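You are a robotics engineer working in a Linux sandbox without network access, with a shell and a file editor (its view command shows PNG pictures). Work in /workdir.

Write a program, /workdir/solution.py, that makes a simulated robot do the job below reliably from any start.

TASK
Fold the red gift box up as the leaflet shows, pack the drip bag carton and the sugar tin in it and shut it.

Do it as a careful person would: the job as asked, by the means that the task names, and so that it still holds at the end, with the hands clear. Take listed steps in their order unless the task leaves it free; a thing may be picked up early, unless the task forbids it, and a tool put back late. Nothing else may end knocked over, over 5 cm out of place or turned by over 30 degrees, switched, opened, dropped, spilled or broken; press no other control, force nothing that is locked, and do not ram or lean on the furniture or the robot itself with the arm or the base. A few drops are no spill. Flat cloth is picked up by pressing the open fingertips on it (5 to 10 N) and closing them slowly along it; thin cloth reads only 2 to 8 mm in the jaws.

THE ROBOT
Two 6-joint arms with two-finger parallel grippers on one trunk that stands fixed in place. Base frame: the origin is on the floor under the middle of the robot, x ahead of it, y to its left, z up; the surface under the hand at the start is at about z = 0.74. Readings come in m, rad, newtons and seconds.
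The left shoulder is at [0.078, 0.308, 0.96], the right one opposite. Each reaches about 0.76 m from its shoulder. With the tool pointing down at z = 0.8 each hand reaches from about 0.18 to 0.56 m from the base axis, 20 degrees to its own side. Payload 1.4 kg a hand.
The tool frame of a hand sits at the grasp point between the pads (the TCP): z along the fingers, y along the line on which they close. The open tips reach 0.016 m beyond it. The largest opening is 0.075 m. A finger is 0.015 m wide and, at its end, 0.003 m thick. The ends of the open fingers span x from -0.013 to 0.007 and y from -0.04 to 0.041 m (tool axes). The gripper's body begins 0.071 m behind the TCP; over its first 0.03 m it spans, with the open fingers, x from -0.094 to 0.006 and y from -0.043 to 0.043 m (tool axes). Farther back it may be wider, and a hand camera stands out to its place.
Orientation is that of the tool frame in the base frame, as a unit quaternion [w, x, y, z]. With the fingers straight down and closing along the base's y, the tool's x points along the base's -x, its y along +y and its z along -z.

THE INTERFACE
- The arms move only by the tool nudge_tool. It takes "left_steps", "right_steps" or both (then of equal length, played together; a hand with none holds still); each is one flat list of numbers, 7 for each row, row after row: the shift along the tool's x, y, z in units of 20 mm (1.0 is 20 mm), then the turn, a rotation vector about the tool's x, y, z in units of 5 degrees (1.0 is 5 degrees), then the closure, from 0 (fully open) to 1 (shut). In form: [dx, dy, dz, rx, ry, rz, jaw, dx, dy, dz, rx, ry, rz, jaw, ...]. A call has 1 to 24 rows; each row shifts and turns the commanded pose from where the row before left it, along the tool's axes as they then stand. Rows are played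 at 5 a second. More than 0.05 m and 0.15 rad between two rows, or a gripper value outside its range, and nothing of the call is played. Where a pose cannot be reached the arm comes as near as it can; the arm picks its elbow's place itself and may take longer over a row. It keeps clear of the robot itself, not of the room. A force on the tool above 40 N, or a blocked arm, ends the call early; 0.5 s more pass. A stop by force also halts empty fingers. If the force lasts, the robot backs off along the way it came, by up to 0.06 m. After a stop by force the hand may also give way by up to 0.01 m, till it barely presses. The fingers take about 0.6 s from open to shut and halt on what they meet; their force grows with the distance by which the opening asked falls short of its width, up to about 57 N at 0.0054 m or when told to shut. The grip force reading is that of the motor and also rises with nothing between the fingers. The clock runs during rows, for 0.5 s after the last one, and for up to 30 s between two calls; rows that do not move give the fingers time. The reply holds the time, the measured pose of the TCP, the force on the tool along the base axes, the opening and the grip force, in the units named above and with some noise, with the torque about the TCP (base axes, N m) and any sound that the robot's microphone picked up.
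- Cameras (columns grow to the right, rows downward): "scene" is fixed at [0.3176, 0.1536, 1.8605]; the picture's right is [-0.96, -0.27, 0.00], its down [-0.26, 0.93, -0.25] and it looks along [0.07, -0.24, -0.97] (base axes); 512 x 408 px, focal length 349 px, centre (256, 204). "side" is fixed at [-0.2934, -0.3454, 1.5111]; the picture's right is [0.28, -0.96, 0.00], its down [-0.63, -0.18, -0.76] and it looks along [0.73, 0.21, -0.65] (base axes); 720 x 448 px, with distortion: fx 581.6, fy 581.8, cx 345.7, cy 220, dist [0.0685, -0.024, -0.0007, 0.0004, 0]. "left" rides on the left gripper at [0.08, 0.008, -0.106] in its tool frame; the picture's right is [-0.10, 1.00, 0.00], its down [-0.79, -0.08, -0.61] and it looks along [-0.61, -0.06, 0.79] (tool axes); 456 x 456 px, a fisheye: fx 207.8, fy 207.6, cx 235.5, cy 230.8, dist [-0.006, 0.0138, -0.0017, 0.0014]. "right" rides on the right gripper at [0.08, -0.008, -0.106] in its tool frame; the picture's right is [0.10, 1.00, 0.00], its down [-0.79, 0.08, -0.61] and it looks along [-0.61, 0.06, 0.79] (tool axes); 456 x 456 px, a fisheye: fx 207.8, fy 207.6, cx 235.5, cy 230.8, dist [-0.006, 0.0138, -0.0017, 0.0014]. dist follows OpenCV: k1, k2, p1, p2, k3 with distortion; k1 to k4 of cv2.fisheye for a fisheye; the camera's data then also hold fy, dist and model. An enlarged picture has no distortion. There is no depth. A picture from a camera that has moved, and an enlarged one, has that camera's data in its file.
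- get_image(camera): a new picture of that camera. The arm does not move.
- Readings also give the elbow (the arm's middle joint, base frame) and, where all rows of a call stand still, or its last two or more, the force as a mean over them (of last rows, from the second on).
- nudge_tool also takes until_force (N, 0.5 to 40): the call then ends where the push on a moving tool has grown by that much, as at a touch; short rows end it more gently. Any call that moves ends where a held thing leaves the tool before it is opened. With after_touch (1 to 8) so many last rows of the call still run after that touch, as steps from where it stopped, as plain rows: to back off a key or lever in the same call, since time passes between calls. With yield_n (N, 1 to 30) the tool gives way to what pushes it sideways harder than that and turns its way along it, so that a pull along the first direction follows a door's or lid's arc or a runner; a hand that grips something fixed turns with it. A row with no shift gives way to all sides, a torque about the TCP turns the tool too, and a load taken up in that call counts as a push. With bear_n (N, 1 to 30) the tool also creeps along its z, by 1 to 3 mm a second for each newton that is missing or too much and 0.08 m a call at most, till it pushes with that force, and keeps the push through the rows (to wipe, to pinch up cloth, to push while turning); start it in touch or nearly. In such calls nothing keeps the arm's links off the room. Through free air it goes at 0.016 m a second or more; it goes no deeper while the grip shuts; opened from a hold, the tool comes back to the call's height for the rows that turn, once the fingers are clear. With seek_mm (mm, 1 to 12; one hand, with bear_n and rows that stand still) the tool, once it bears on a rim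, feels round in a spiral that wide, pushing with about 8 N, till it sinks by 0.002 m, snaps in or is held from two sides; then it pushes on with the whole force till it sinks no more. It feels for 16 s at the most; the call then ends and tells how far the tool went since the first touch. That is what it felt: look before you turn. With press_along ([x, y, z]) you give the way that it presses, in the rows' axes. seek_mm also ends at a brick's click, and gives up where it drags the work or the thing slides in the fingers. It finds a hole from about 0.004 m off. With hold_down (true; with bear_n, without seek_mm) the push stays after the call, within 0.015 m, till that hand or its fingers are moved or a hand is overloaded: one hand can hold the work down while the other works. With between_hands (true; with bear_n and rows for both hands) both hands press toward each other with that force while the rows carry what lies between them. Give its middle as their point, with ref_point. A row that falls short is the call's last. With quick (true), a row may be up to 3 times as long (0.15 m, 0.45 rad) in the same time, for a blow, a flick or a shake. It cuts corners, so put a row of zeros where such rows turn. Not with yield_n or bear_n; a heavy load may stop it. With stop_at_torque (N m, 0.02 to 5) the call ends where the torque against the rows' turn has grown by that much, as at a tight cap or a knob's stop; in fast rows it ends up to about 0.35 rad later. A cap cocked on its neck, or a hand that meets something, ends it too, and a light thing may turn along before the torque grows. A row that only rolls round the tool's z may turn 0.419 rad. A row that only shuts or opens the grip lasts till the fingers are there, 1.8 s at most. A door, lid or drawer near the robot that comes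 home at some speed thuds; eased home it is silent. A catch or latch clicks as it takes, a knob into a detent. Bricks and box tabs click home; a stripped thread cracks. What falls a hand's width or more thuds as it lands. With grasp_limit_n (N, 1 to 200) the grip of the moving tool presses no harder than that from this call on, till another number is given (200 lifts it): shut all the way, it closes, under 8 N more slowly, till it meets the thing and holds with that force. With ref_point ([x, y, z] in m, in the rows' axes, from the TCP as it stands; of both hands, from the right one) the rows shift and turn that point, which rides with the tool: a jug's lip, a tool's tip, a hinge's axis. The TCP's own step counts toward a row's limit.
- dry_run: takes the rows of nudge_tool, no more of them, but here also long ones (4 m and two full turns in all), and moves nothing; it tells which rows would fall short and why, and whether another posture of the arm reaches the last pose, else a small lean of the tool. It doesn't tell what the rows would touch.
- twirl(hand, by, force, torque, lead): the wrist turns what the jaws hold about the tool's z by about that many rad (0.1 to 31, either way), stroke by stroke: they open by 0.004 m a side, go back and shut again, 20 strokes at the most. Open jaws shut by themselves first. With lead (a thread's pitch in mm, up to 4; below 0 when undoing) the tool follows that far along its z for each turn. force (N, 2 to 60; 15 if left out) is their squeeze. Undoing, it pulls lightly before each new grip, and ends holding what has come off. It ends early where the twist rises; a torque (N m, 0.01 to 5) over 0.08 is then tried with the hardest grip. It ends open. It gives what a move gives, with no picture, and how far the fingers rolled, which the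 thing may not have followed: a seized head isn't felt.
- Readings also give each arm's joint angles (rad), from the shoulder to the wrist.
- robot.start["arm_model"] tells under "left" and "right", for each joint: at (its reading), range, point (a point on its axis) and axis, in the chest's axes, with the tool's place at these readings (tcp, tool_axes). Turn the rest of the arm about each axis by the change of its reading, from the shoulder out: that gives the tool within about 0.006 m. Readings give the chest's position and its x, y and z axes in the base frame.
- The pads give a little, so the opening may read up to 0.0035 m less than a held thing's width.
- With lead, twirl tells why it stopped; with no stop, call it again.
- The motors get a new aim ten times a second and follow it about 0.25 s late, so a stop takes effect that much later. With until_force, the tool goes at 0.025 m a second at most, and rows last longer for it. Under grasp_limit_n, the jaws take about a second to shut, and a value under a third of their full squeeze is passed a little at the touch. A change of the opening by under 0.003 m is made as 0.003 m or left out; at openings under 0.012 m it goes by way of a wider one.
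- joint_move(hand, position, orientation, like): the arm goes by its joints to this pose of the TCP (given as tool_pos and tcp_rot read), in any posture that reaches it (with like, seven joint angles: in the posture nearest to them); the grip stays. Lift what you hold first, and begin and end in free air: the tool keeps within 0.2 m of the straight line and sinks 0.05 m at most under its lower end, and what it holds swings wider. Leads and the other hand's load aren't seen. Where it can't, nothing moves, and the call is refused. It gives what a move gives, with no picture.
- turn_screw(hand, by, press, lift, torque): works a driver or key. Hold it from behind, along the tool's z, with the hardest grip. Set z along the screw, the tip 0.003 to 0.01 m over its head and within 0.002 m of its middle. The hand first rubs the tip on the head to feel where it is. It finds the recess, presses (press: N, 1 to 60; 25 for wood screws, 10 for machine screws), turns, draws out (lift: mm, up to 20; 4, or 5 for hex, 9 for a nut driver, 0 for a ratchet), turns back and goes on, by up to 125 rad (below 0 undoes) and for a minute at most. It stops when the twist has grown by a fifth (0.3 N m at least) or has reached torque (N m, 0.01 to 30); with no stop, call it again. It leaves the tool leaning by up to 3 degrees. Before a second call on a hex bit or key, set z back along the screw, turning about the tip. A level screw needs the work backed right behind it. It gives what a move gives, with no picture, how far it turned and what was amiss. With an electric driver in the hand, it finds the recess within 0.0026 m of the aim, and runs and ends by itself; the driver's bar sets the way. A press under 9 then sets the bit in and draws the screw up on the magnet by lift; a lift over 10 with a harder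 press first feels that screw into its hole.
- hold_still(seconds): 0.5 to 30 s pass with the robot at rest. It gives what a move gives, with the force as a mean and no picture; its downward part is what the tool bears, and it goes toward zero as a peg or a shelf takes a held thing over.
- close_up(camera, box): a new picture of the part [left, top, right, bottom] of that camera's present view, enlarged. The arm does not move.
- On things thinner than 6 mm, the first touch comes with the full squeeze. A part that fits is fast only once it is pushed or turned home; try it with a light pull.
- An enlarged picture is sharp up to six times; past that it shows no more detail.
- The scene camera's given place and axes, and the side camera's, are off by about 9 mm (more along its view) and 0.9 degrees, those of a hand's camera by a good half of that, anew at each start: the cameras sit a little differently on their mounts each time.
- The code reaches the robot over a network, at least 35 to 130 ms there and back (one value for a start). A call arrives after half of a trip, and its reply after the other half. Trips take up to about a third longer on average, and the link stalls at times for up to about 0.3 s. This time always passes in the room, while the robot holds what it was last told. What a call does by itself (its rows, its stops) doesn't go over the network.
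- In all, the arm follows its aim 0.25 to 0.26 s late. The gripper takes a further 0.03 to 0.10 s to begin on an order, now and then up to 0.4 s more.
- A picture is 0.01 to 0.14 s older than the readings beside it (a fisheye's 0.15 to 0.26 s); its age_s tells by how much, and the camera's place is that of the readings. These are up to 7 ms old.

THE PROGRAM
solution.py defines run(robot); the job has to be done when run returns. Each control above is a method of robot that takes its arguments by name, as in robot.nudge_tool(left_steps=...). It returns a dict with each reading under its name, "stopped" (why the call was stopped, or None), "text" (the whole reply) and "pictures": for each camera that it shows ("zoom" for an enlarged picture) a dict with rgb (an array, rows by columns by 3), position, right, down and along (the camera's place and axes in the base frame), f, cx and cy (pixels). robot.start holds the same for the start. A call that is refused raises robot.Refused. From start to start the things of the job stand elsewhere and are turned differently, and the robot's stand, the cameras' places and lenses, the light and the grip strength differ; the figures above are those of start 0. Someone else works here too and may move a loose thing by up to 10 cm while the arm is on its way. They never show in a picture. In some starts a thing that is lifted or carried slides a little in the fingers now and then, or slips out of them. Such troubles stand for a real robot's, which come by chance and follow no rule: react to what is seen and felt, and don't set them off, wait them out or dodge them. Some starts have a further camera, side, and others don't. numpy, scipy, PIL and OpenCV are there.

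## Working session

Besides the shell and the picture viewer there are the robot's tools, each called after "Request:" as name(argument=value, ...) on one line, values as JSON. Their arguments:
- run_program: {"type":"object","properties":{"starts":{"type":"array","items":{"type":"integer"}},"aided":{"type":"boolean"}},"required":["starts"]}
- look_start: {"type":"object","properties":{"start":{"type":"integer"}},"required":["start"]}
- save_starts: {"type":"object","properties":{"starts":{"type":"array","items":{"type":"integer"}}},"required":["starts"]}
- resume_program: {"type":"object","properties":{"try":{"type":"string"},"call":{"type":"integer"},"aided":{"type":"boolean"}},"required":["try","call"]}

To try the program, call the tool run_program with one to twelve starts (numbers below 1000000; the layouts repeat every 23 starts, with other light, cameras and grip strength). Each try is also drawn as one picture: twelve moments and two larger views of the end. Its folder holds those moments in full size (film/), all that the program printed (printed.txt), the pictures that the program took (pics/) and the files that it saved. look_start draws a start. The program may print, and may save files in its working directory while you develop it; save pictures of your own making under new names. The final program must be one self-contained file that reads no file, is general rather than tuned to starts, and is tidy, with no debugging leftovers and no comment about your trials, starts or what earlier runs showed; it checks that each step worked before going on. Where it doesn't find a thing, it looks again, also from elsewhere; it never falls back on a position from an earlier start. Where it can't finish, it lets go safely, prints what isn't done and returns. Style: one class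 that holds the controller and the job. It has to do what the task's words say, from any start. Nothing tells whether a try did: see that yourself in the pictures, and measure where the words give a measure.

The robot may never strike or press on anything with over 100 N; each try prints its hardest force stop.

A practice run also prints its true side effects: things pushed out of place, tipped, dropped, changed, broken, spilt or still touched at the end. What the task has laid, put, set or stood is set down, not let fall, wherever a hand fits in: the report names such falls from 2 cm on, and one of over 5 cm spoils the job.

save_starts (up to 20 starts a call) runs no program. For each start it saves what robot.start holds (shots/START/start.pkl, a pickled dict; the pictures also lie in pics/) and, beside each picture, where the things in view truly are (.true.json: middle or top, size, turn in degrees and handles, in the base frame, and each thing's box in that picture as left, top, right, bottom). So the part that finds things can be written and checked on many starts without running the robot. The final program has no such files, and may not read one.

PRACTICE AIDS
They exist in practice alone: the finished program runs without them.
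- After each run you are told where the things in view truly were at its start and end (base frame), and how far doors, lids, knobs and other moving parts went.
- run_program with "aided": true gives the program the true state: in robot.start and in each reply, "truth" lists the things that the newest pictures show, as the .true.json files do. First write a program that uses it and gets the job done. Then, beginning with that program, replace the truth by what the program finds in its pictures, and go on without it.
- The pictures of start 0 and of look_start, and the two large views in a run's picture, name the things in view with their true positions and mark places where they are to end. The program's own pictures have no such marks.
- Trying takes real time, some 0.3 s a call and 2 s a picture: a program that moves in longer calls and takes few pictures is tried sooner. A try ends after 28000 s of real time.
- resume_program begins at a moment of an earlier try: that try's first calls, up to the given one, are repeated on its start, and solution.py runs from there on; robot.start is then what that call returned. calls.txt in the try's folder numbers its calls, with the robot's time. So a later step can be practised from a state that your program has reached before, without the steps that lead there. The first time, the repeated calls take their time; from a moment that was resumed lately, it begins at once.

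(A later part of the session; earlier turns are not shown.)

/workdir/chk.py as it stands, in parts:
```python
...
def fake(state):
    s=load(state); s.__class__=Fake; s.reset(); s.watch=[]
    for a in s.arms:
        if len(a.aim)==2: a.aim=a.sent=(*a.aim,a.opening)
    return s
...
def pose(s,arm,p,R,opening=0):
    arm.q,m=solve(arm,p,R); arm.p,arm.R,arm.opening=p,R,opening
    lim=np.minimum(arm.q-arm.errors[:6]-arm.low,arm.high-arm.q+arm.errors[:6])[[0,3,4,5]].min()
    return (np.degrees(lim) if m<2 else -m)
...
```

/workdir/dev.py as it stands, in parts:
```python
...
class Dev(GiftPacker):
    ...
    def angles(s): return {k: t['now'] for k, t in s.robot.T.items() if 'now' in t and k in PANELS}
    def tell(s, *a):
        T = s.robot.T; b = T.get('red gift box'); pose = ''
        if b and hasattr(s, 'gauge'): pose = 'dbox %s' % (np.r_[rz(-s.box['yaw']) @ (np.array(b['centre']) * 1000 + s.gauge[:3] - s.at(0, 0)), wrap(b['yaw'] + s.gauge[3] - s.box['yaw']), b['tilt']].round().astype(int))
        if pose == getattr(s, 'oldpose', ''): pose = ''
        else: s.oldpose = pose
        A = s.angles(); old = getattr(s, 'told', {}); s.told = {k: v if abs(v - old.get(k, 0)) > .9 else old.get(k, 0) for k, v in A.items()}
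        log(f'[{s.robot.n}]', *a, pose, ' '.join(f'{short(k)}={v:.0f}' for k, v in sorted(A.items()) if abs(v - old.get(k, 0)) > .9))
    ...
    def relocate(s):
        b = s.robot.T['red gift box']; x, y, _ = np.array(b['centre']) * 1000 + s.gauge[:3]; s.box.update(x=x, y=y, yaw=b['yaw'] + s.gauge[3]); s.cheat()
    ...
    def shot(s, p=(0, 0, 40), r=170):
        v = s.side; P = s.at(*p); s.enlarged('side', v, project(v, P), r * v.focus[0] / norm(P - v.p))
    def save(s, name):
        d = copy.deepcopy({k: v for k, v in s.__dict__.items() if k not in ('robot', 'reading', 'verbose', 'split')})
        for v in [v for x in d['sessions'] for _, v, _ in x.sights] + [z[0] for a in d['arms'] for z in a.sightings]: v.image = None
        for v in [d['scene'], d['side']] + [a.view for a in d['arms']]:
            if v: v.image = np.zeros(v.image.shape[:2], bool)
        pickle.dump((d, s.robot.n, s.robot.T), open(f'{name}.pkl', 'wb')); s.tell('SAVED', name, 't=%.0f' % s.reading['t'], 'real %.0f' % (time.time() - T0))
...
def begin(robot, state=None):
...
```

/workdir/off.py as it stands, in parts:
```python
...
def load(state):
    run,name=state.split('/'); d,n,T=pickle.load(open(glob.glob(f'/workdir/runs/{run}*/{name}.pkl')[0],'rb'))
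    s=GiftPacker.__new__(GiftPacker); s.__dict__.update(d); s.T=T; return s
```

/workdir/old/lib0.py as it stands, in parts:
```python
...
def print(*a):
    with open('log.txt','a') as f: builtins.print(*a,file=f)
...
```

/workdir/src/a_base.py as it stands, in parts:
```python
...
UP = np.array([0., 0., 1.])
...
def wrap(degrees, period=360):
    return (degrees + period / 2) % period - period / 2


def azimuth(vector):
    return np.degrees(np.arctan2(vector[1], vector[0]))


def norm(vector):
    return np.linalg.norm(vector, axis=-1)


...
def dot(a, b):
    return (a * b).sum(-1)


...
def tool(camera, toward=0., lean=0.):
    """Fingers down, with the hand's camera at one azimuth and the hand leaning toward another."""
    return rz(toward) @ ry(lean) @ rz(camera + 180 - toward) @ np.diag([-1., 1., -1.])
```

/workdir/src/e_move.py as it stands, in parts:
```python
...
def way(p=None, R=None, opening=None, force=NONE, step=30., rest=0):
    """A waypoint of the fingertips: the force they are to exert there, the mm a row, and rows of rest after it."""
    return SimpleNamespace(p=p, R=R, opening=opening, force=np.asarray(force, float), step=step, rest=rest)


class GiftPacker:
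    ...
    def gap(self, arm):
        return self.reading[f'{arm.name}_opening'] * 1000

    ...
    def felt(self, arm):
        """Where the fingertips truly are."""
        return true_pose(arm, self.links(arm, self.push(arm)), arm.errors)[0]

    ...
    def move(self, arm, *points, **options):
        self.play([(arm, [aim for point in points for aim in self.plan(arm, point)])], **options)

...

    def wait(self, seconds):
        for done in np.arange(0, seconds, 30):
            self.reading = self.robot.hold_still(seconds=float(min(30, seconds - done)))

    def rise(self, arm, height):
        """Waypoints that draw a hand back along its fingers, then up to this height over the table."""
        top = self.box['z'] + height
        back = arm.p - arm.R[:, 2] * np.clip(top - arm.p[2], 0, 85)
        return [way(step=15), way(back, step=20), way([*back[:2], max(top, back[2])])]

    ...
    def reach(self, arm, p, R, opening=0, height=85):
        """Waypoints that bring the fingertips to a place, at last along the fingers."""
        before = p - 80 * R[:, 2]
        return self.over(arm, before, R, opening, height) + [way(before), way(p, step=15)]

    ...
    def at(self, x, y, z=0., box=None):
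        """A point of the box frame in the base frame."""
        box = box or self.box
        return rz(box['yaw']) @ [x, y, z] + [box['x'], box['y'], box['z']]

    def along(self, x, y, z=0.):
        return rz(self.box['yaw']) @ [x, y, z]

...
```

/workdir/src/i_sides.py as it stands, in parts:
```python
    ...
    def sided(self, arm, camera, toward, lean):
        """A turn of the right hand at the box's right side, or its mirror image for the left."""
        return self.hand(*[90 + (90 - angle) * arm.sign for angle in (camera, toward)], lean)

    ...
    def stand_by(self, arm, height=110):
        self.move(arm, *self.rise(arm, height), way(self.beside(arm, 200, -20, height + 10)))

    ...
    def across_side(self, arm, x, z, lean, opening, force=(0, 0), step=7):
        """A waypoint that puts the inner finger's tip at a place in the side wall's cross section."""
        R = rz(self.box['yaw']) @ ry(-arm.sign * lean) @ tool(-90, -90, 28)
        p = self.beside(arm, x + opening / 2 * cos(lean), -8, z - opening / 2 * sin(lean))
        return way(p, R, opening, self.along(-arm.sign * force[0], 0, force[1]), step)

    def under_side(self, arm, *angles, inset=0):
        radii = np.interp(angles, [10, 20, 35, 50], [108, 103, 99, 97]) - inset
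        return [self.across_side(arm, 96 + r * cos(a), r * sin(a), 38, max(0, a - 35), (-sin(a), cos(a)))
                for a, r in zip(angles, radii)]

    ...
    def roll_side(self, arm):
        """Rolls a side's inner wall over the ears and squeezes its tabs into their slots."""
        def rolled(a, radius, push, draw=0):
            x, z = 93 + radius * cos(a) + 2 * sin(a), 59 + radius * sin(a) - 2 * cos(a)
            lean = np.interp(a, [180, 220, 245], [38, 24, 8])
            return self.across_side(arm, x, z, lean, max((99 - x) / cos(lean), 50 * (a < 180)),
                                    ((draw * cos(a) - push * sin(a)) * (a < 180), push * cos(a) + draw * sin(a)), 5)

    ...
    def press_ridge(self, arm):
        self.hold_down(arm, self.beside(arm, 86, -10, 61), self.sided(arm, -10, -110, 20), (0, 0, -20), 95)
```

```bash
cd /workdir && ls runs/051_start1 runs/051_start1/pics runs/051_start1/film; ./L 049 | tail -30; ./L 047 | tail -30; cat mont.py; cat chk.py off.py
```

```text
runs/051_start1:
calls.txt
film
film.png
log.txt
pics
printed.txt
solution.py

runs/051_start1/film:
00_707s.png
01_707s.png
02_707s.png
03_707s.png
04_707s.png
05_707s.png
06_728s.png
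07_728s.png
08_728s.png
09_728s.png
10_728s.png
11_728s.png

runs/051_start1/pics:
279_zoom.json
279_zoom.png
295_zoom.json
295_zoom.png
[233] nudge dbox [-3 5 0 7 0] back=91 front=85 RO=25 RT=12
[238] top dbox [0 0 0 0 0] front=86 RFE=91 RI=24 RO=89 RT=98
[239] SAVED rolled t=756 real 479 RBE=90 RFE=90 RI=62
[240] r [86 -8 24] e[-4 -4 1] F[1 1 -1] o21 RI=63
[241] r [89 -8 24] e[-4 -3 1] F[1 1 -1] o18 RI=78 RT=87
[242] r [90 -8 24] e[-1 -3 2] F[0 1 -1] o8 RI=111 RO=90 RT=70
[243] r [90 -8 24] e[0 -1 3] F[0 1 -1] o12 RI=109
[244] r [90 -8 24] e[-1 1 3] F[0 0 -1] o14 
[245] r [90 -8 24] e[0 1 2] F[0 0 -1] o18 
[246] r [90 -8 24] e[0 2 2] F[0 0 0] o34 
[247] r [90 -43 90] e[-1 -3 2] F[0 1 -2] o34 
[248] SAVED first t=769 real 499 
[178] e1 RFE=90
[184] overfolded -4 1 back=81 RBE=155
[186] e2 front=73 RBE=91 RFE=72
[189] nudge dbox [0 -2 0 -1 0] back=92
[200] lift dbox [0 0 0 0 0] RI=8 RT=7
[204] raise RFE=89 RI=10 RO=42 RT=10
[207] hold dbox [-1 1 0 1 0] back=88 front=90
[207] SAVED raised t=670 real 171 dbox [0 0 0 0 0] 
[208] r [116 -8 66] e[-6 2 3] F[1 -1 2] o57 RO=89 RT=12
[209] r [109 -8 70] e[-4 0 3] F[-1 -1 1] o50 RFE=90 RI=13 RO=90 RT=15
[210] r [104 -8 69] e[-3 1 3] F[-2 -1 0] o50 RI=18 RT=22
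[211] r [99 -8 67] e[-3 -1 0] F[-1 0 0] o50 RI=23 RT=32
[212] r [95 -8 64] e[-3 0 -1] F[-1 -1 -1] o50 RT=49
[213] r [93 -8 59] e[-2 0 -1] F[0 -1 -2] o50 RT=63
[214] r [84 -8 57] e[0 -1 -4] F[1 -1 -2] o32 RI=21 RO=88 RT=87
[215] r [84 -8 51] e[-1 -5 -5] F[1 0 -3] o32 RBE=90 RT=98
[216] r [85 -8 46] e[-4 -5 -3] F[1 0 -4] o29 RI=30
[217] r [86 -8 43] e[-4 -4 -2] F[0 0 -4] o26 RI=40
[218] SAVED top t=704 real 235 
[219] r [84 -8 36] e[-4 -6 -6] F[1 -1 -2] o29 RI=47
[220] r [84 -8 28] e[-4 -7 -7] F[1 -1 -1] o29 RI=54
[221] r [87 -8 25] e[-4 -7 -5] F[1 0 -3] o24 RI=62 RO=89
[223] r [86 -8 26] e[-4 -8 -6] F[1 1 2] o22 dbox [0 0 0 0 1] RI=70 RT=92
[224] r [89 -8 26] e[-2 -7 -5] F[1 0 2] o16 dbox [0 0 0 0 0] RI=95 RT=75
[225] r [90 -8 26] e[-3 -7 -5] F[1 0 2] o16 
[226] r [90 -8 16] e[-3 -6 0] F[1 2 -1] o16 RI=97
[228] r [90 -8 16] e[-4 -6 0] F[1 1 -4] o16 RT=74
[229] r [90 -8 16] e[-4 -3 -1] F[1 0 1] o35 RI=85 RT=76
[230] r [90 -43 82] e[0 -3 -2] F[0 0 0] o35 RFE=89 RI=57 RO=51 RT=58
[230] SAVED rolled t=722 real 273 
import sys,glob
from PIL import Image
# mont.py run cols width [pattern] [from] [to]
run=sys.argv[1]; cols=int(sys.argv[2]); w=int(sys.argv[3]); pat=sys.argv[4] if len(sys.argv)>4 else 'pics/*zoom.png'
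d=sorted(glob.glob('runs/*'))[-1] if run=='-' else glob.glob(f'runs/{run}*')[0]
fs=sorted(glob.glob(f'{d}/{pat}'))
if len(sys.argv)>5: fs=eval('fs['+sys.argv[5]+']') if ':' in sys.argv[5] else [fs[int(i)] for i in sys.argv[5].split(',')]
ims=[Image.open(f).convert('RGB') for f in fs]; ims=[i.resize((w,int(i.height*w/i.width)),Image.LANCZOS) for i in ims]
h=max(i.height for i in ims)
W=Image.new('RGB',(w*cols,h*((len(ims)+cols-1)//cols)))
from PIL import ImageDraw
for i,im in enumerate(ims):
    ImageDraw.Draw(im).text((3,3),fs[i].split('/')[-1],fill=(0,255,0)); W.paste(im,((i%cols)*w,(i//cols)*h))
W.save('m0.png'); print(d,len(fs))
from off import *
import body
from scipy.spatial import cKDTree
def log(*a): pass
class Fake(GiftPacker):
    def reset(s): s.worst={}; s.n=0
    def wait(s,t): pass
    def shot(s,*a): pass
    def play(s,*a,**k): pass
    def joints(s,arm): return arm.order-arm.lag-levers(arm,arm.q)@arm.force/STIFFNESS
    def felt(s,arm): return arm.p
    def gap(s,arm): return max(arm.opening,2.2)
    def pts(s,arm):
        q=arm.q-arm.errors[:6]; p,R=true_pose(arm,q,arm.errors); p0,_,P,A=chain(arm,arm.q); P=P+p-p0
        X,N=body.hand_pts(round(arm.opening/10)*10,arm.sign); X=[(X-TIP)@R.T+p]; N=[N]
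        for n,v in body.arm_parts(P/1000,A).items():
            a,b=v[:10],v[10:]; c=np.vstack([a+(b-a)*t for t in np.linspace(0,1,12)]); X.append(c); N.append([n]*len(c))
        return np.vstack(X),np.concatenate(N)
    def note(s,k,v,info=''):
        if v<s.worst.get(k,(1e9,))[0]: s.worst[k]=(round(v),info)
    def order(s,arm):
        r=super().order(arm); p,R=true_pose(arm,arm.q-arm.errors[:6],arm.errors); s.n+=1
        at=(rz(-s.box['yaw'])@(arm.p-s.at(0,0))).round().astype(int).tolist(); w=arm.name[0]
        m=np.degrees(norm(rotvec(R@arm.R.T)))+norm(p-arm.p)
        if m>2: s.note(w+' IK',-m,f'{at} q{arm.q.round(1).tolist()}')
        if norm(arm.p-getattr(arm,'last',0))<8: return r
        arm.last=arm.p; X,N=me=s.pts(arm)
        d,n=body.plate_dist(X,N)
        if d<25: s.note(w+' plate',d,f'{n}{at}')
        d,a,b=body.pair_dist(me,s.pts(s.other(arm)))
        if d<25: s.note(w+' hands',d,f'{a}/{b}{at}')
        z=np.where(np.char.startswith(N,'f0'),99,X[:,2]-s.box['z']); i=z.argmin()
        if z[i]<8: s.note(w+' table',z[i],f'{N[i]}{at}')
        for name,(Rp,t) in frames(s.box).items():
            if name not in s.watch: continue
            Y=(X-t)@Rp; near=np.nonzero(abs(Y[:,2])<4)[0]
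            if len(near):
                dd=[-cv2.pointPolygonTest(PANELS[name].outline,tuple(Y[i,:2]),True) for i in near]; i=int(np.argmin(dd))
                if dd[i]<2: s.note(f'{w} hits {name}',dd[i],f'{N[near[i]]}{at}')
        return r
    def tell(s,*a):
        if s.worst: print(a[0],'|','; '.join(f'{k} {v[0]} {v[1]}' for k,v in s.worst.items()))
        s.reset()
def fake(state):
    s=load(state); s.__class__=Fake; s.reset(); s.watch=[]
    for a in s.arms:
        if len(a.aim)==2: a.aim=a.sent=(*a.aim,a.opening)
    return s
LID=['lid','tuck','left wing','right wing']
def panel_pts(box,names):
    out={}
    for n in names:
        o=PANELS[n].outline; x,y=np.meshgrid(np.arange(o[:,0].min(),o[:,0].max(),4),np.arange(o[:,1].min(),o[:,1].max(),4))
        g=np.array([[a,b,0] for a,b in zip(x.ravel(),y.ravel()) if cv2.pointPolygonTest(o,(float(a),float(b)),False)>=0]+list(RIMS[n][0])); R,t=frames(box)[n]; out[n]=g@R.T+t
    return cKDTree(np.vstack(list(out.values())))
def pose(s,arm,p,R,opening=0):
    arm.q,m=solve(arm,p,R); arm.p,arm.R,arm.opening=p,R,opening
    lim=np.minimum(arm.q-arm.errors[:6]-arm.low,arm.high-arm.q+arm.errors[:6])[[0,3,4,5]].min()
    return (np.degrees(lim) if m<2 else -m)
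def gaps(s,arm,tree,skip=0):
    X,N=me=s.pts(arm); far=norm(X-arm.p)>skip
    return round(tree.query(X[far])[0].min()), round((X[norm(X-arm.p)>25,2]-s.box['z']).min()), round(body.pair_dist(me,s.pts(s.other(arm)))[0]), round(body.plate_dist(X,N)[0])
# offline helper: from off import * ; s=load('018/side')
import pickle,glob,sys
exec(''.join(open(f).read() for f in sorted(glob.glob('/workdir/src/*.py'))))
np.set_printoptions(suppress=True, linewidth=220, precision=1)
def load(state):
    run,name=state.split('/'); d,n,T=pickle.load(open(glob.glob(f'/workdir/runs/{run}*/{name}.pkl')[0],'rb'))
    s=GiftPacker.__new__(GiftPacker); s.__dict__.update(d); s.T=T; return s
```

```bash
cd /workdir && python mont.py 051 2 700; tail -14 runs/049_start1/solution.py; grep -n "def roll_side" -A22 runs/049_start1/solution.py; grep -n "def under_side" -A6 runs/049_start1/solution.py;  grep -n "def hold_floor" -A3 runs/049_start1/solution.py
```

```text
runs/051_start1 2
def run(robot):
    try: main(robot)
    except Exception: log(traceback.format_exc()[-900:])
def need(s, name, lo, hi):
    v = s.angles()[name]
    if not lo <= v <= hi: s.shot(); raise Trouble(f'{name}={v}')
def main(robot):
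    s=begin(robot,'048/raised'); L,F=s.left,s.right; s.relocate()
    s.hold_floor(L); s.nudge_wall(F,'front'); s.tell('nudge'); s.relocate()
    w=s.under_side(F,20)[0]; s.move(F,*s.rise(F,130),*s.reach(F,w.p,w.R,0,130))
    s.roll_side(F); s.save('rolled'); s.verbose=True; arm=F
    for opening in (20,15,0): s.move(arm, s.across_side(arm, min(96 - opening, 90), 24, 0, opening, (0, -4), 4), way(rest=2))
    for opening in (12,15,19,35): s.move(arm, way(opening=opening, rest=3))
    s.move(arm, way(arm.p - 75 * arm.R[:, 2], step=15)); s.shot((70,0,20),110); s.save('first')
990:    def roll_side(self, arm):
991-        """Rolls a side's inner wall over the ears and squeezes its tabs into their slots."""
992-        def rolled(a, radius, push, draw=0):
993-            x, z = 93 + radius * cos(a) + 2 * sin(a), 59 + radius * sin(a) - 2 * cos(a)
994-            lean = np.interp(a, [180, 220, 245], [38, 24, 8])
995-            return self.across_side(arm, x, z, lean, max((99 - x) / cos(lean), 50 * (a < 180)),
996-                                    ((draw * cos(a) - push * sin(a)) * (a < 180), push * cos(a) + draw * sin(a)), 5)
997-
998-        self.move(arm, *self.under_side(arm, 35), *self.under_side(arm, 35, 50, 65, 80, 92, inset=13))
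999-        self.move(arm, *[rolled(a, 25, np.interp(a, [105, 220], [2, 6])) for a in np.linspace(105, 220, 9)])
1000-        self.wait(8)
1001-        self.tell('top')
1002-        self.move(arm, *[rolled(a, radius, 4, 2) for a, radius in ((225, 32), (235, 36), (245, 36))])
1003-
1004-
1005-# ================================================================ DEV ONLY
1006-import pickle, sys, time, builtins, traceback, glob, copy
1007-sys.path.insert(0, '/workdir')
1008-np.set_printoptions(suppress=True, linewidth=220, precision=1)
1009-def log(*a):
1010-    with open('log.txt', 'a') as f: builtins.print(*a, file=f)
1011-TN = {'front wall': 'front', 'back wall': 'back', 'lid': 'lid', 'tuck flap': 'tuck'}
1012-for _s in ('left', 'right'):
978:    def under_side(self, arm, *angles, inset=0):
979-        radii = np.interp(angles, [10, 20, 35, 50], [108, 103, 99, 97]) - inset
980-        return [self.across_side(arm, 96 + r * cos(a), r * sin(a), 38, max(0, a - 35), (-sin(a), cos(a)))
981-                for a, r in zip(angles, radii)]
982-
983-    def raise_side(self, arm):
984-        """Scoops a slanting side up. It springs back half way."""
951:    def hold_floor(self, arm, force=(0, 0, -15)):
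952-        self.hold_down(arm, self.beside(arm, 35, 8, HALF + 3), self.sided(arm, -15, -30, 37), force, 100)
953-
954-    def ear_turn(self, arm, wall, angle=0):
```

View /workdir/m0.png

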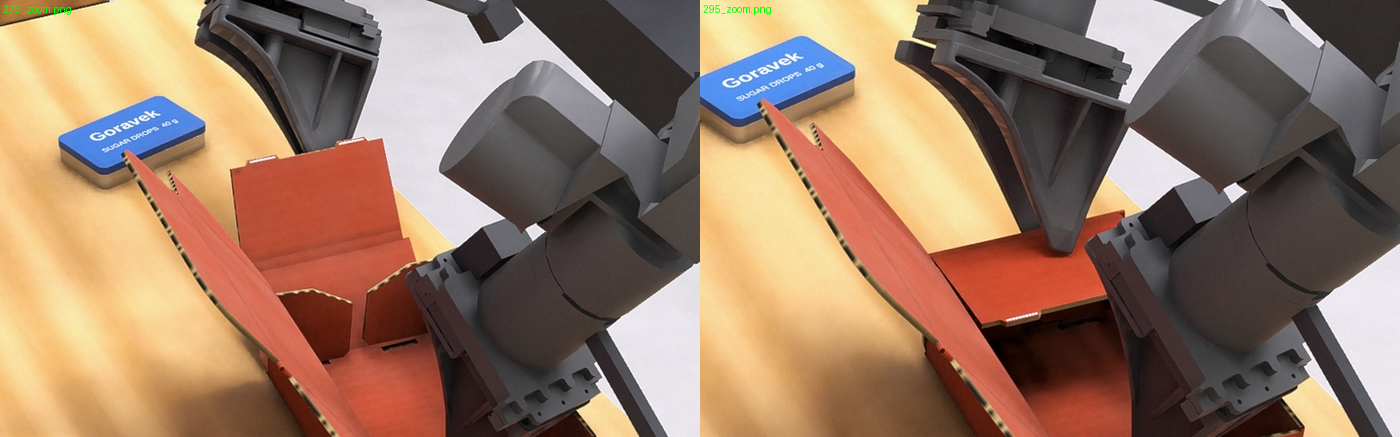

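```bash
cd /workdir && ./L 048 | tail -32
./mk - <<'E'
def main(robot):
    s=begin(robot,'048/raised'); L,F=s.left,s.right; s.relocate()
    s.verbose=True
    R=s.sided(F,-20,-50,30)
    s.move(F,*s.rise(F,130),*s.reach(F,s.at(50,35,45),R,0,130))
    for y in (43,45,47,49,51,53):
        s.move(F,way(s.at(50,y,45),step=4))
        if s.angles()['back']<89.5: break
    s.move(F,way(s.at(50,35,45),step=8))
    w=s.under_side(F,20)[0]; s.move(F,*s.rise(F,130),*s.reach(F,w.p,w.R,0,130))
    s.roll_side(F); s.tell('rolled')
    s.stand_by(L); s.press_ridge(F); s.tell('ridge'); s.move(F,*s.rise(F,100)); s.shot((70,0,20),110); s.save('first')
E
```

```text
 IK MISS 160 (3, 'left', [455.0, 240.0, 838.0], [-0.21, 1.17, 0.99, 1.49, 0.55, -0.56])
[165] overfolded -2 25 back=161 LBE=-76 lid=-68 RBE=-76 tuck=-1
[168] pushed back=92 LBE=-44 lid=-37 RBE=-44
 IK MISS 170 (6, 'left', [456.0, 249.0, 868.0], [-0.22, 1.06, 1.02, 1.49, 0.62, -0.49])
[174] gripped dbox [0 -2 0 0 0] back=89 front=90 RFE=-38
[175] turned dbox [-31 53 0 -84 0] back=88 front=89
[176] turned dbox [-3 3 0 0 0] 
[176] SAVED turned t=518 real 350 dbox [0 0 0 0 0] 
[185] overfolded -7 1 back=81 front=84 LBE=154
[187] back LBE=90
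[190] overfolded -8 1 dbox [1 0 0 0 0] LFE=160
[192] front LFE=94
[202] overfolded -7 2 dbox [0 0 0 0 0] back=75 RBE=155
[204] back RBE=91
[207] overfolded -5 1 dbox [0 1 0 0 0] front=83 RFE=158
[209] front RFE=92
[211] nudge dbox [-1 2 0 1 0] front=86
[214] nudge dbox [-1 1 0 0 0] back=92
[225] lift dbox [0 0 0 0 0] RI=2 RT=11
[229] raise RI=5 RO=42 RT=16
[229] SAVED raised t=712 real 575 
[232] top RI=12 RO=86 RT=82
[233] SAVED rolled t=730 real 601 
[234] r [86 -8 24] e[-3 2 38] F[-4 11 -23] o21 
[235] r [89 -8 24] e[-7 3 39] F[-4 11 -23] o16 dbox [0 1 0 0 0] 
[236] r [90 -8 24] e[-8 8 39] F[-3 10 -21] o0 RO=85 RT=83
[237] r [90 -8 24] e[-12 10 40] F[-3 9 -20] o12 
[238] r [90 -8 24] e[-14 10 40] F[-3 9 -20] o15 
[239] r [90 -8 24] e[-16 10 40] F[-3 9 -20] o19 
[240] r [90 -8 24] e[-23 9 41] F[-2 9 -20] o35 
[241] r [90 -43 90] e[2 -1 3] F[-1 1 -2] o35 RI=7 RO=70 RT=64
[242] SAVED first t=744 real 620 
```

Request:
resume_program(try="048_start1", call=229, aided=true)

```text
start 1: the program ran to its end; ended at 780 s after 24 calls; force stops 0; side effects: gift box flap is still touched; gift box right side is still touched; gift box right inner is still touched; gift box left inner is still touched; picture: runs/052_start1/film.png
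truly, at the start (base frame, m): red gift box middle [0.446, -0.007, 0.747], turned -59.0 degrees; drip bag carton middle [0.507, 0.315, 0.754], turned -146.0 degrees; red gift box inside top [0.45, -0.005, 0.748], turned -59.0 degrees; sugar tin middle [0.461, -0.354, 0.754], turned -160.0 degrees; red gift box left inner wall middle [0.348, 0.154, 0.747], turned to 0.0 degrees (shut 90.0, open 0.0); red gift box left wall top middle [0.365, 0.127, 0.747], turned to 0.0 degrees (shut 90.0, open 0.0)
truly, at the end (base frame, m): red gift box middle [0.356, -0.012, 0.805], turned -22.0 degrees; drip bag carton middle [0.494, 0.264, 0.754], turned -137.0 degrees; red gift box inside top [0.358, -0.008, 0.805], turned -22.0 degrees; sugar tin middle [0.461, -0.354, 0.754], turned -160.0 degrees; red gift box right front ear middle [0.412, -0.052, 0.878], turned to 90.0 degrees (shut 90.0, open 0.0); red gift box right wall top middle [0.423, -0.01, 0.889], turned to 69.1 degrees (shut 90.0, open 0.0); red gift box right inner wall middle [0.425, -0.024, 0.865], turned to 110.9 degrees (shut 90.0, open 0.0); red gift box right outer wall middle [0.431, -0.028, 0.866], turned to 90.4 degrees (shut 90.0, open 0.0); red gift box tuck flap middle [0.409, 0.186, 0.867], turned to -1.3 degrees (shut 90.0, open 0.0); red gift box right back ear middle [0.444, -0.002, 0.851], turned to 90.0 degrees (shut 90.0, open 0.0); red gift box front wall middle [0.323, -0.038, 0.852], turned to 85.7 degrees (shut 90.0, open 0.0); red gift box lid middle [0.39, 0.114, 0.844], turned to -39.6 degrees (shut 90.0, open 0.0); red gift box back wall middle [0.38, 0.047, 0.806], turned to 85.1 degrees (shut 90.0, open 0.0); red gift box left lid wing middle [0.301, 0.151, 0.805], turned to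 1.2 degrees (shut 90.0, open 0.0); red gift box right lid wing middle [0.478, 0.078, 0.885], turned to 0.0 degrees (shut 90.0, open 0.0); red gift box left front ear middle [0.26, 0.011, 0.809], turned to 93.3 degrees (shut 90.0, open 0.0)
truly, parts that move: red gift box left inner wall turns from 90 (shut) to 0 (open) degrees: 0 at the start, 0 to 0 on the way, -0 at the end; red gift box left wall top turns from 90 (shut) to 0 (open) degrees: 0 at the start, 0 to 0 on the way, -0 at the end; red gift box right inner wall turns from 90 (shut) to 0 (open) degrees: 5 at the start, 4.8 to 110.9 on the way, 110.9 at the end; red gift box left front ear turns from 90 (shut) to 0 (open) degrees: 93.7 at the start, 93.3 to 93.7 on the way, 93.3 at the end; red gift box right wall top turns from 90 (shut) to 0 (open) degrees: 16.2 at the start, 15.7 to 97.9 on the way, 69.1 at the end; red gift box left back ear turns from 90 (shut) to 0 (open) degrees: 90.3 at the start, 90.3 to 90.3 on the way, 90.3 at the end; red gift box front wall turns from 90 (shut) to 0 (open) degrees: 85.8 at the start, 85.5 to 85.9 on the way, 85.7 at the end; red gift box back wall turns from 90 (shut) to 0 (open) degrees: 92.5 at the start, 85 to 92.5 on the way, 85.1 at the end
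```

```bash
cd /workdir && ./L
```

```text
[231] r [50 35 45] e[-1 0 2] F[0 0 -1] o0 RO=38
[232] r [50 43 45] e[1 1 2] F[0 0 -1] o0 
[233] r [50 45 45] e[1 1 3] F[0 1 -1] o0 
[234] r [50 47 45] e[1 0 1] F[0 0 -1] o0 
[235] r [50 49 45] e[1 1 2] F[0 1 -1] o0 back=90
[236] r [50 51 45] e[1 0 3] F[0 1 -1] o0 back=88
[237] r [50 35 45] e[1 -1 3] F[0 1 -2] o0 
[239] r [193 -8 35] e[1 1 3] F[-2 1 -2] o0 
[240] r [116 -8 66] e[0 1 6] F[-3 2 -3] o57 RO=85 RT=19
 STOPPED 241 stopped in row 18 (right hand): the held thing left the tool; the commanded pose is now the measured one
[244] r [86 -8 39] e[-3 3 7] F[-2 2 -8] o28 dbox [-4 2 0 1 0] RFE=89 RI=43 RT=83
[245] top 
[246] r [87 -8 26] e[-7 -3 -2] F[2 0 -1] o23 RBE=89 RI=61 RO=89 RT=98
[247] r [90 -8 24] e[-8 -3 1] F[2 0 1] o19 RI=73 RT=90
[247] squeezed 18.700000000000003 
[248] r [90 -8 24] e[-7 -1 2] F[2 0 0] o35 RI=67 RT=89
[248] rolled 
[249] l [-200 -20 120] e[-1 2 -2] F[0 -1 2] o0 dbox [7 2 0 3 0] RI=59 RO=88 RT=87
 HEARD 251 heard: click, click
 SOUND 251 heard click, click
[251] r [86 -10 61] e[-21 40 8] F[0 -5 -10] o18 dbox [27 -47 31 60 30] back=85 RFE=90 RI=100 RO=90 RT=80
[251] ridge 
[252] r [81 -23 100] e[-43 33 28] F[5 -2 -3] o10 dbox [17 -51 58 67 35] lid=-39 RI=110 RT=70
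[253] SAVED first t=780 real 101 dbox [17 -51 58 68 35] 
```

```bash
cd /workdir && tail -16 runs/052_start1/calls.txt | cut -c1-260; python mont.py 052 1 600
```

```text
238 732.4 s nudge_tool
239 737.0 s nudge_tool
240 741.0 s nudge_tool
241 745.8 s nudge_tool
242 746.6 s joint_move
243 747.4 s joint_move
244 748.8 s nudge_tool
245 757.4 s hold_still
246 759.6 s nudge_tool
247 762.3 s nudge_tool
248 764.7 s nudge_tool
249 768.5 s nudge_tool
250 774.2 s nudge_tool
251 777.4 s nudge_tool
252 779.7 s nudge_tool
253 779.8 s close_up
runs/052_start1 1
```

View /workdir/runs/052_start1/film.png

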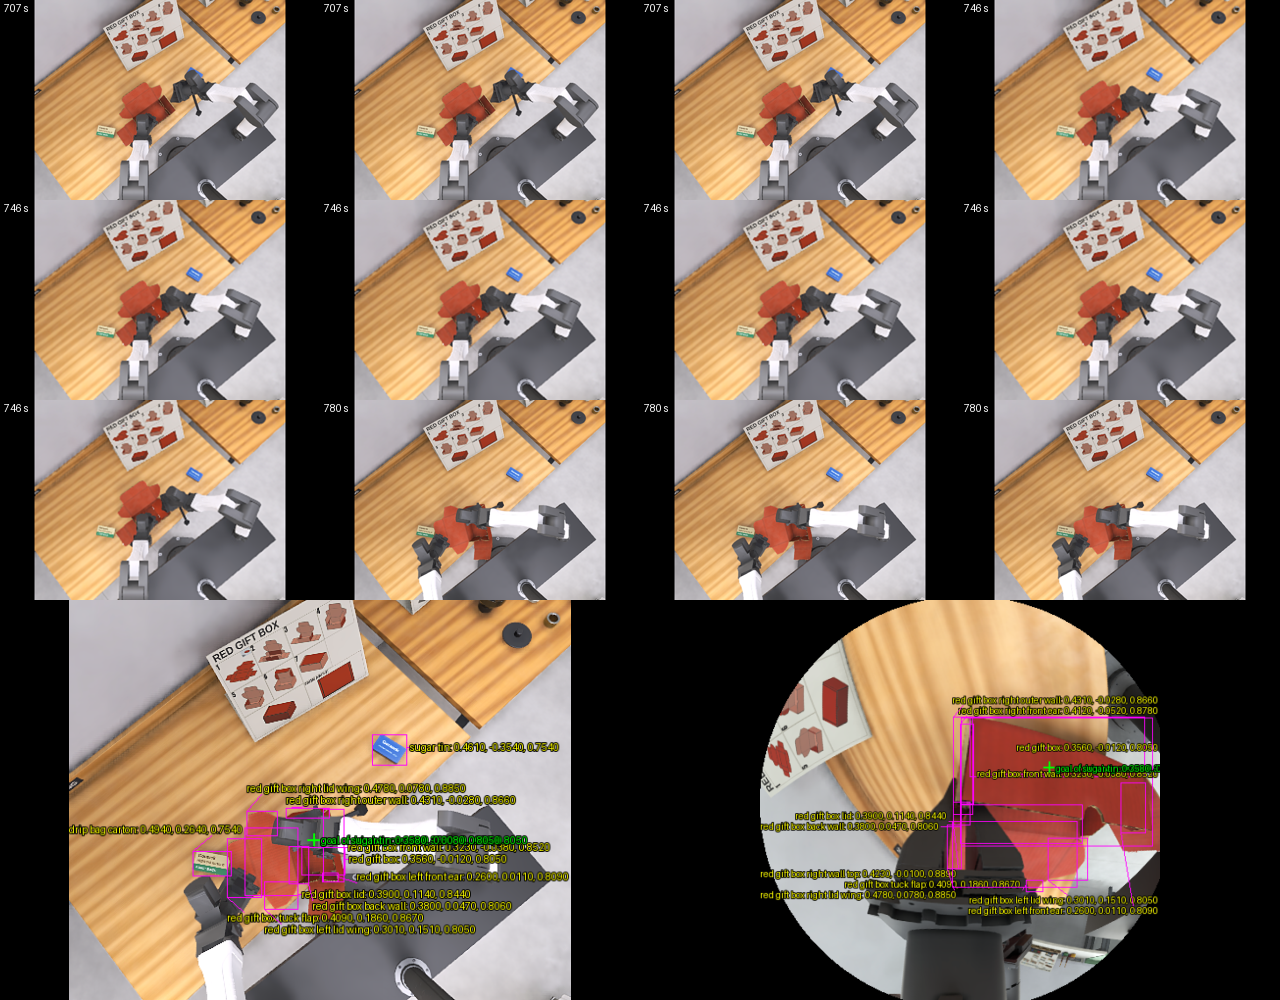

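```bash
cd /workdir
python - <<'E'
import re
p='src/i_sides.py'; t=open(p).read()
i=t.index("        self.move(arm, *[rolled(a, radius, 4, 2)")
t=t[:i]+'''        self.move(arm, *[rolled(a, radius, 4, 2) for a, radius in ((225, 32), (235, 36), (245, 36))])

    def latch_side(self, arm):
        """Squeezes a side's two walls together and presses their ridge, so that the tabs click into their slots."""
        for _ in range(3):
            self.move(arm, self.across_side(arm, 66, 11, 0, 31, (0, -3), 4), way(rest=2))
            self.tell('low')
            self.move(arm, *[self.across_side(arm, min(96 - opening, 90), 11, 0, opening, step=4) for opening in (22, 14, 0)],
                      way(rest=5))
            self.tell('squeezed', self.gap(arm))
            if self.gap(arm) < 11:
                break
        off = dot(self.felt(arm) - arm.p, self.along(1, 0)) * self.along(1, 0)
        self.move(arm, way(arm.p + off, opening=14, rest=3), way(opening=30, rest=3), way(arm.p + off + 64 * UP, step=12))
        ridge = self.across_side(arm, 87.5, 61, 0, 0).p + off
        self.move(arm, way(ridge + 12 * UP, opening=0, rest=3))
        self.settle(arm)
        self.move(arm, way(arm.p - 9 * UP, step=4))
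        for force in (6, 12, 18, 24):
            self.move(arm, way(force=-force * UP, step=8))
        self.move(arm, way(step=10), way(arm.p + 30 * UP, step=10))
'''
open(p,'w').write(t)
p='src/e_move.py'; t=open(p).read()
t=t.replace('''    def wait(self, seconds):''','''    def settle(self, arm):
        """Moves the aim on by what the fingertips have come to rest short of it."""
        goal = arm.p
        for _ in range(3):
            miss = goal - self.felt(arm)
            if norm(miss) > 1:
                self.move(arm, way(arm.p + .8 * miss, step=3))

    def wait(self, seconds):''')
open(p,'w').write(t)
E
./mk - <<'E'
def main(robot):
    s=begin(robot,'048/raised'); L,F=s.left,s.right; s.relocate()
    R=s.sided(F,-20,-50,30)
    s.move(F,*s.rise(F,130),*s.reach(F,s.at(50,35,45),R,0,130))
    for y in (43,45,47,49,51,53):
        s.move(F,way(s.at(50,y,45),step=4))
        if s.angles()['back']<89.5: break
    s.move(F,way(s.at(50,35,45),step=8))
    w=s.under_side(F,20)[0]; s.move(F,*s.rise(F,130),*s.reach(F,w.p,w.R,0,130))
    s.verbose=True
    s.roll_side(F); s.tell('rolled')
    s.latch_side(F); s.shot((70,0,20),110); s.save('first')
E
```

```text
(no output)
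```

Request:
resume_program(try="048_start1", call=229, aided=true)

```text
start 1: the program ran to its end; ended at 782 s after 31 calls; force stops 0; side effects: gift box is still touched; gift box front is still touched; picture: runs/053_start1/film.png
truly, at the start (base frame, m): red gift box middle [0.446, -0.007, 0.747], turned -59.0 degrees; drip bag carton middle [0.507, 0.315, 0.754], turned -146.0 degrees; red gift box inside top [0.45, -0.005, 0.748], turned -59.0 degrees; sugar tin middle [0.461, -0.354, 0.754], turned -160.0 degrees; red gift box left inner wall middle [0.348, 0.154, 0.747], turned to 0.0 degrees (shut 90.0, open 0.0); red gift box left wall top middle [0.365, 0.127, 0.747], turned to 0.0 degrees (shut 90.0, open 0.0)
truly, at the end (base frame, m): red gift box middle [0.41, 0.012, 0.747], turned -89.0 degrees; drip bag carton middle [0.494, 0.264, 0.754], turned -137.0 degrees; red gift box inside top [0.414, 0.012, 0.748], turned -89.0 degrees; sugar tin middle [0.461, -0.354, 0.754], turned -160.0 degrees; red gift box right wall top middle [0.411, -0.078, 0.806], turned to 92.0 degrees (shut 90.0, open 0.0); red gift box left front ear middle [0.376, 0.1, 0.777], turned to 93.6 degrees (shut 90.0, open 0.0); red gift box front wall middle [0.353, 0.012, 0.776], turned to 84.8 degrees (shut 90.0, open 0.0); red gift box left back ear middle [0.44, 0.103, 0.776], turned to 90.2 degrees (shut 90.0, open 0.0); red gift box back wall middle [0.465, 0.013, 0.776], turned to 88.0 degrees (shut 90.0, open 0.0); red gift box right front ear middle [0.378, -0.078, 0.777], turned to 89.5 degrees (shut 90.0, open 0.0); red gift box right inner wall middle [0.411, -0.074, 0.776], turned to 87.3 degrees (shut 90.0, open 0.0);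 red gift box right outer wall middle [0.411, -0.081, 0.776], turned to 89.5 degrees (shut 90.0, open 0.0); red gift box left outer wall middle [0.409, 0.135, 0.747], turned to 0.0 degrees (shut 90.0, open 0.0); red gift box right back ear middle [0.442, -0.077, 0.776], turned to 89.4 degrees (shut 90.0, open 0.0); red gift box right lid wing middle [0.5, -0.09, 0.847], turned to 0.0 degrees (shut 90.0, open 0.0); red gift box left wall top middle [0.408, 0.168, 0.747], turned to -0.0 degrees (shut 90.0, open 0.0)
truly, parts that move: red gift box left inner wall turns from 90 (shut) to 0 (open) degrees: 0 at the start, 0 to 0 on the way, 0 at the end; red gift box left wall top turns from 90 (shut) to 0 (open) degrees: 0 at the start, 0 to 0 on the way, -0 at the end; red gift box right inner wall turns from 90 (shut) to 0 (open) degrees: 5 at the start, 4.8 to 106.9 on the way, 87.3 at the end; red gift box left front ear turns from 90 (shut) to 0 (open) degrees: 93.7 at the start, 93.6 to 93.7 on the way, 93.6 at the end; red gift box right wall top turns from 90 (shut) to 0 (open) degrees: 16.2 at the start, 15.7 to 96.2 on the way, 92 at the end; red gift box left back ear turns from 90 (shut) to 0 (open) degrees: 90.3 at the start, 90.2 to 90.3 on the way, 90.2 at the end; red gift box front wall turns from 90 (shut) to 0 (open) degrees: 85.8 at the start, 84.8 to 85.8 on the way, 84.8 at the end; red gift box back wall turns from 90 (shut) to 0 (open) degrees: 92.5 at the start, 87.8 to 92.5 on the way, 88 at the end
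```

```bash
cd /workdir && ./L
```

```text
[240] r [116 -8 66] e[-1 2 7] F[-4 2 -4] o57 back=89 RO=85 RT=19
 STOPPED 241 stopped in row 18 (right hand): the held thing left the tool; the commanded pose is now the measured one
[244] r [86 -8 39] e[-4 5 11] F[-3 3 -11] o28 dbox [-7 3 0 1 0] RFE=90 RI=43 RO=84 RT=78
[245] top RFE=88 RT=79
[246] r [87 -8 26] e[-11 0 1] F[2 -1 -2] o24 RBE=89 RFE=90 RI=61 RO=89 RT=96
[246] rolled 
[247] r [82 -8 11] e[-9 -1 0] F[1 0 0] o31 RT=95
[247] low 
[248] r [90 -8 11] e[-7 -1 2] F[1 1 -1] o9 back=88 front=85 RI=107 RT=73
[248] squeezed 8.6 
[249] r [83 -8 75] e[1 2 2] F[0 0 -1] o30 RI=102 RT=77
[250] r [80 -8 73] e[0 2 1] F[0 0 0] o0 
[251] r [80 -10 72] e[-1 -2 -2] F[0 0 0] o0 
[252] r [81 -6 74] e[2 0 -1] F[0 0 0] o0 
[253] r [79 -8 74] e[0 0 -1] F[0 0 0] o0 
[254] r [79 -8 65] e[1 -1 -1] F[0 0 0] o0 RI=100 RT=79
 HEARD 255 heard: click, click
 SOUND 255 heard click, click
[255] r [79 -8 65] e[1 0 -2] F[0 -1 -5] o0 RI=98 RO=90 RT=81
[256] r [79 -8 65] e[-1 0 -2] F[0 0 -11] o0 
[257] r [79 -8 65] e[-2 0 -3] F[0 0 -16] o0 RI=88 RT=92
[258] r [79 -8 65] e[-1 -2 -5] F[0 -1 -22] o0 RI=87 RT=93
[259] r [79 -8 95] e[0 0 0] F[0 0 0] o0 RO=90 RT=92
[260] SAVED first t=782 real 101 
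```

```bash
cd /workdir; cat > t.py <<'E'
from chk import *
import json
s=fake('048/raised')
for a in s.arms: a.errors=a.errors*0
for n in range(23):
    T=json.load(open(glob.glob(f'shots/{n}/pics/*scene.true.json')[0]))
    T=T if isinstance(T,list) else T.get('things',T)
    out=[]
    for t in T:
        if t['name'] in('drip bag carton','sugar tin'):
            p=np.array(t['centre'])*1000; arm=s.left if p[1]>0 else s.right
            best=[]
            for cam in (t['yaw'],t['yaw']+180):
                ok=[l for l in range(-30,61,10) if min(pose(s,arm,p+dz*UP,tool(cam,cam,l)) for dz in (-5,35))>3]
                best.append((ok[0],ok[-1]) if ok else None)
            out.append(f"{p.round()[:2]} d{norm((p-arm.points[0])[:2]):.0f} rel{wrap(t['yaw']-azimuth(p-arm.points[0]),180):.0f} {np.array(t['size'])*1000} {best}")
    print(n,*out)
print([t['name'] for t in T])
E
python t.py
```

```text
0 [609. 228.] d554 rel27 [100.  55.  18.] [None, (20, 60)] [ 293. -398.] d253 rel-37 [91. 55. 18.] [None, (-30, 60)]
1 [507. 315.] d447 rel32 [100.  55.  18.] [(-10, 60), None] [ 461. -354.] d405 rel28 [91. 55. 18.] [(-10, 60), None]
2 [353. 331.] d295 rel-46 [100.  55.  18.] [(-30, -30), (-30, 60)] [ 501. -225.] d447 rel-64 [91. 55. 18.] [(-30, 0), (-20, 60)]
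3 [504. 302.] d444 rel-64 [100.  55.  18.] [(-30, 10), (-20, 60)] [ 289. -351.] d235 rel69 [91. 55. 18.] [(-30, 10), (-30, 60)]
4 [375. 367.] d322 rel-29 [100.  55.  18.] [None, (-30, 60)] [ 500. -230.] d446 rel-13 [91. 55. 18.] [None, (0, 60)]
5 [412. 249.] d356 rel32 [100.  55.  18.] [(-20, 60), None] [ 654. -212.] d600 rel30 [91. 55. 18.] [None, (30, 60)]
6 [443. 302.] d383 rel60 [100.  55.  18.] [(-30, 0), (-30, 60)] [ 522. -341.] d464 rel35 [91. 55. 18.] [None, (0, 60)]
7 [461. 220.] d409 rel12 [100.  55.  18.] [(-10, 60), None] [ 384. -451.] d357 rel50 [91. 55. 18.] [(-30, 60), (-30, -30)]
8 [408. 232.] d355 rel63 [100.  55.  18.] [(-30, 60), (-30, 0)] [ 644. -370.] d588 rel-9 [91. 55. 18.] [(30, 60), None]
9 [294. 412.] d259 rel-7 [100.  55.  18.] [None, (-30, 40)] [ 476. -268.] d417 rel-12 [91. 55. 18.] [(-10, 60), None]
10 [296. 278.] d237 rel-71 [100.  55.  18.] [(-30, 10), (-30, 50)] [ 333. -326.] d274 rel25 [91. 55. 18.] [None, (-30, 50)]
11 [363. 360.] d309 rel66 [100.  55.  18.] [(-30, 10), (-30, 60)] [ 417. -281.] d358 rel-53 [91. 55. 18.] [(-30, -20), (-30, 60)]
12 [406. 241.] d351 rel-68 [100.  55.  18.] [(-30, 60), (-30, 10)] [ 349. -364.] d296 rel-89 [91. 55. 18.] [(-30, 40), (-30, 40)]
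13 [416. 281.] d357 rel-89 [100.  55.  18.] [(-30, 50), (-30, 40)] [ 420. -396.] d373 rel-10 [91. 55. 18.] [(-20, 60), None]
14 [565. 169.] d522 rel-12 [100.  55.  18.] [(10, 60), None] [ 391. -475.] d374 rel-10 [91. 55. 18.] [None, (-20, 60)]
15 [386. 316.] d326 rel-6 [100.  55.  18.] [(-30, 50), None] [ 406. -397.] d359 rel-9 [91. 55. 18.] [None, (-20, 60)]
16 [386. 417.] d346 rel30 [100.  55.  18.] [(-30, 60), None] [ 488. -264.] d430 rel-74 [91. 55. 18.] [(-30, 60), (-30, 20)]
17 [445. 295.] d385 rel-77 [100.  55.  18.] [(-30, 30), (-30, 60)] [ 560. -330.] d501 rel89 [91. 55. 18.] [(-30, 40), (-30, 40)]
18 [378. 374.] d326 rel30 [100.  55.  18.] [None, (-30, 60)] [ 557. -220.] d503 rel38 [91. 55. 18.] [None, (10, 60)]
19 [622. 164.] d578 rel-17 [100.  55.  18.] [(30, 60), None] [ 400. -504.] d397 rel-1 [91. 55. 18.] [(-10, 60), None]
20 [358. 250.] d302 rel73 [100.  55.  18.] [(-30, 20), (-30, 60)] [ 383. -338.] d325 rel-7 [91. 55. 18.] [(-30, 50), None]
21 [478. 310.] d418 rel-86 [100.  55.  18.] [(-30, 50), (-30, 40)] [ 367. -343.] d310 rel48 [91. 55. 18.] [(-30, 60), (-30, -30)]
22 [508. 422.] d464 rel33 [100.  55.  18.] [(0, 60), None] [ 518. -292.] d458 rel40 [91. 55. 18.] [None, (0, 60)]
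['red gift box', 'drip bag carton', 'red gift box inside', 'sugar tin', 'red gift box left inner wall', 'red gift box right inner wall', 'red gift box left front ear', 'red gift box left wall top']
```

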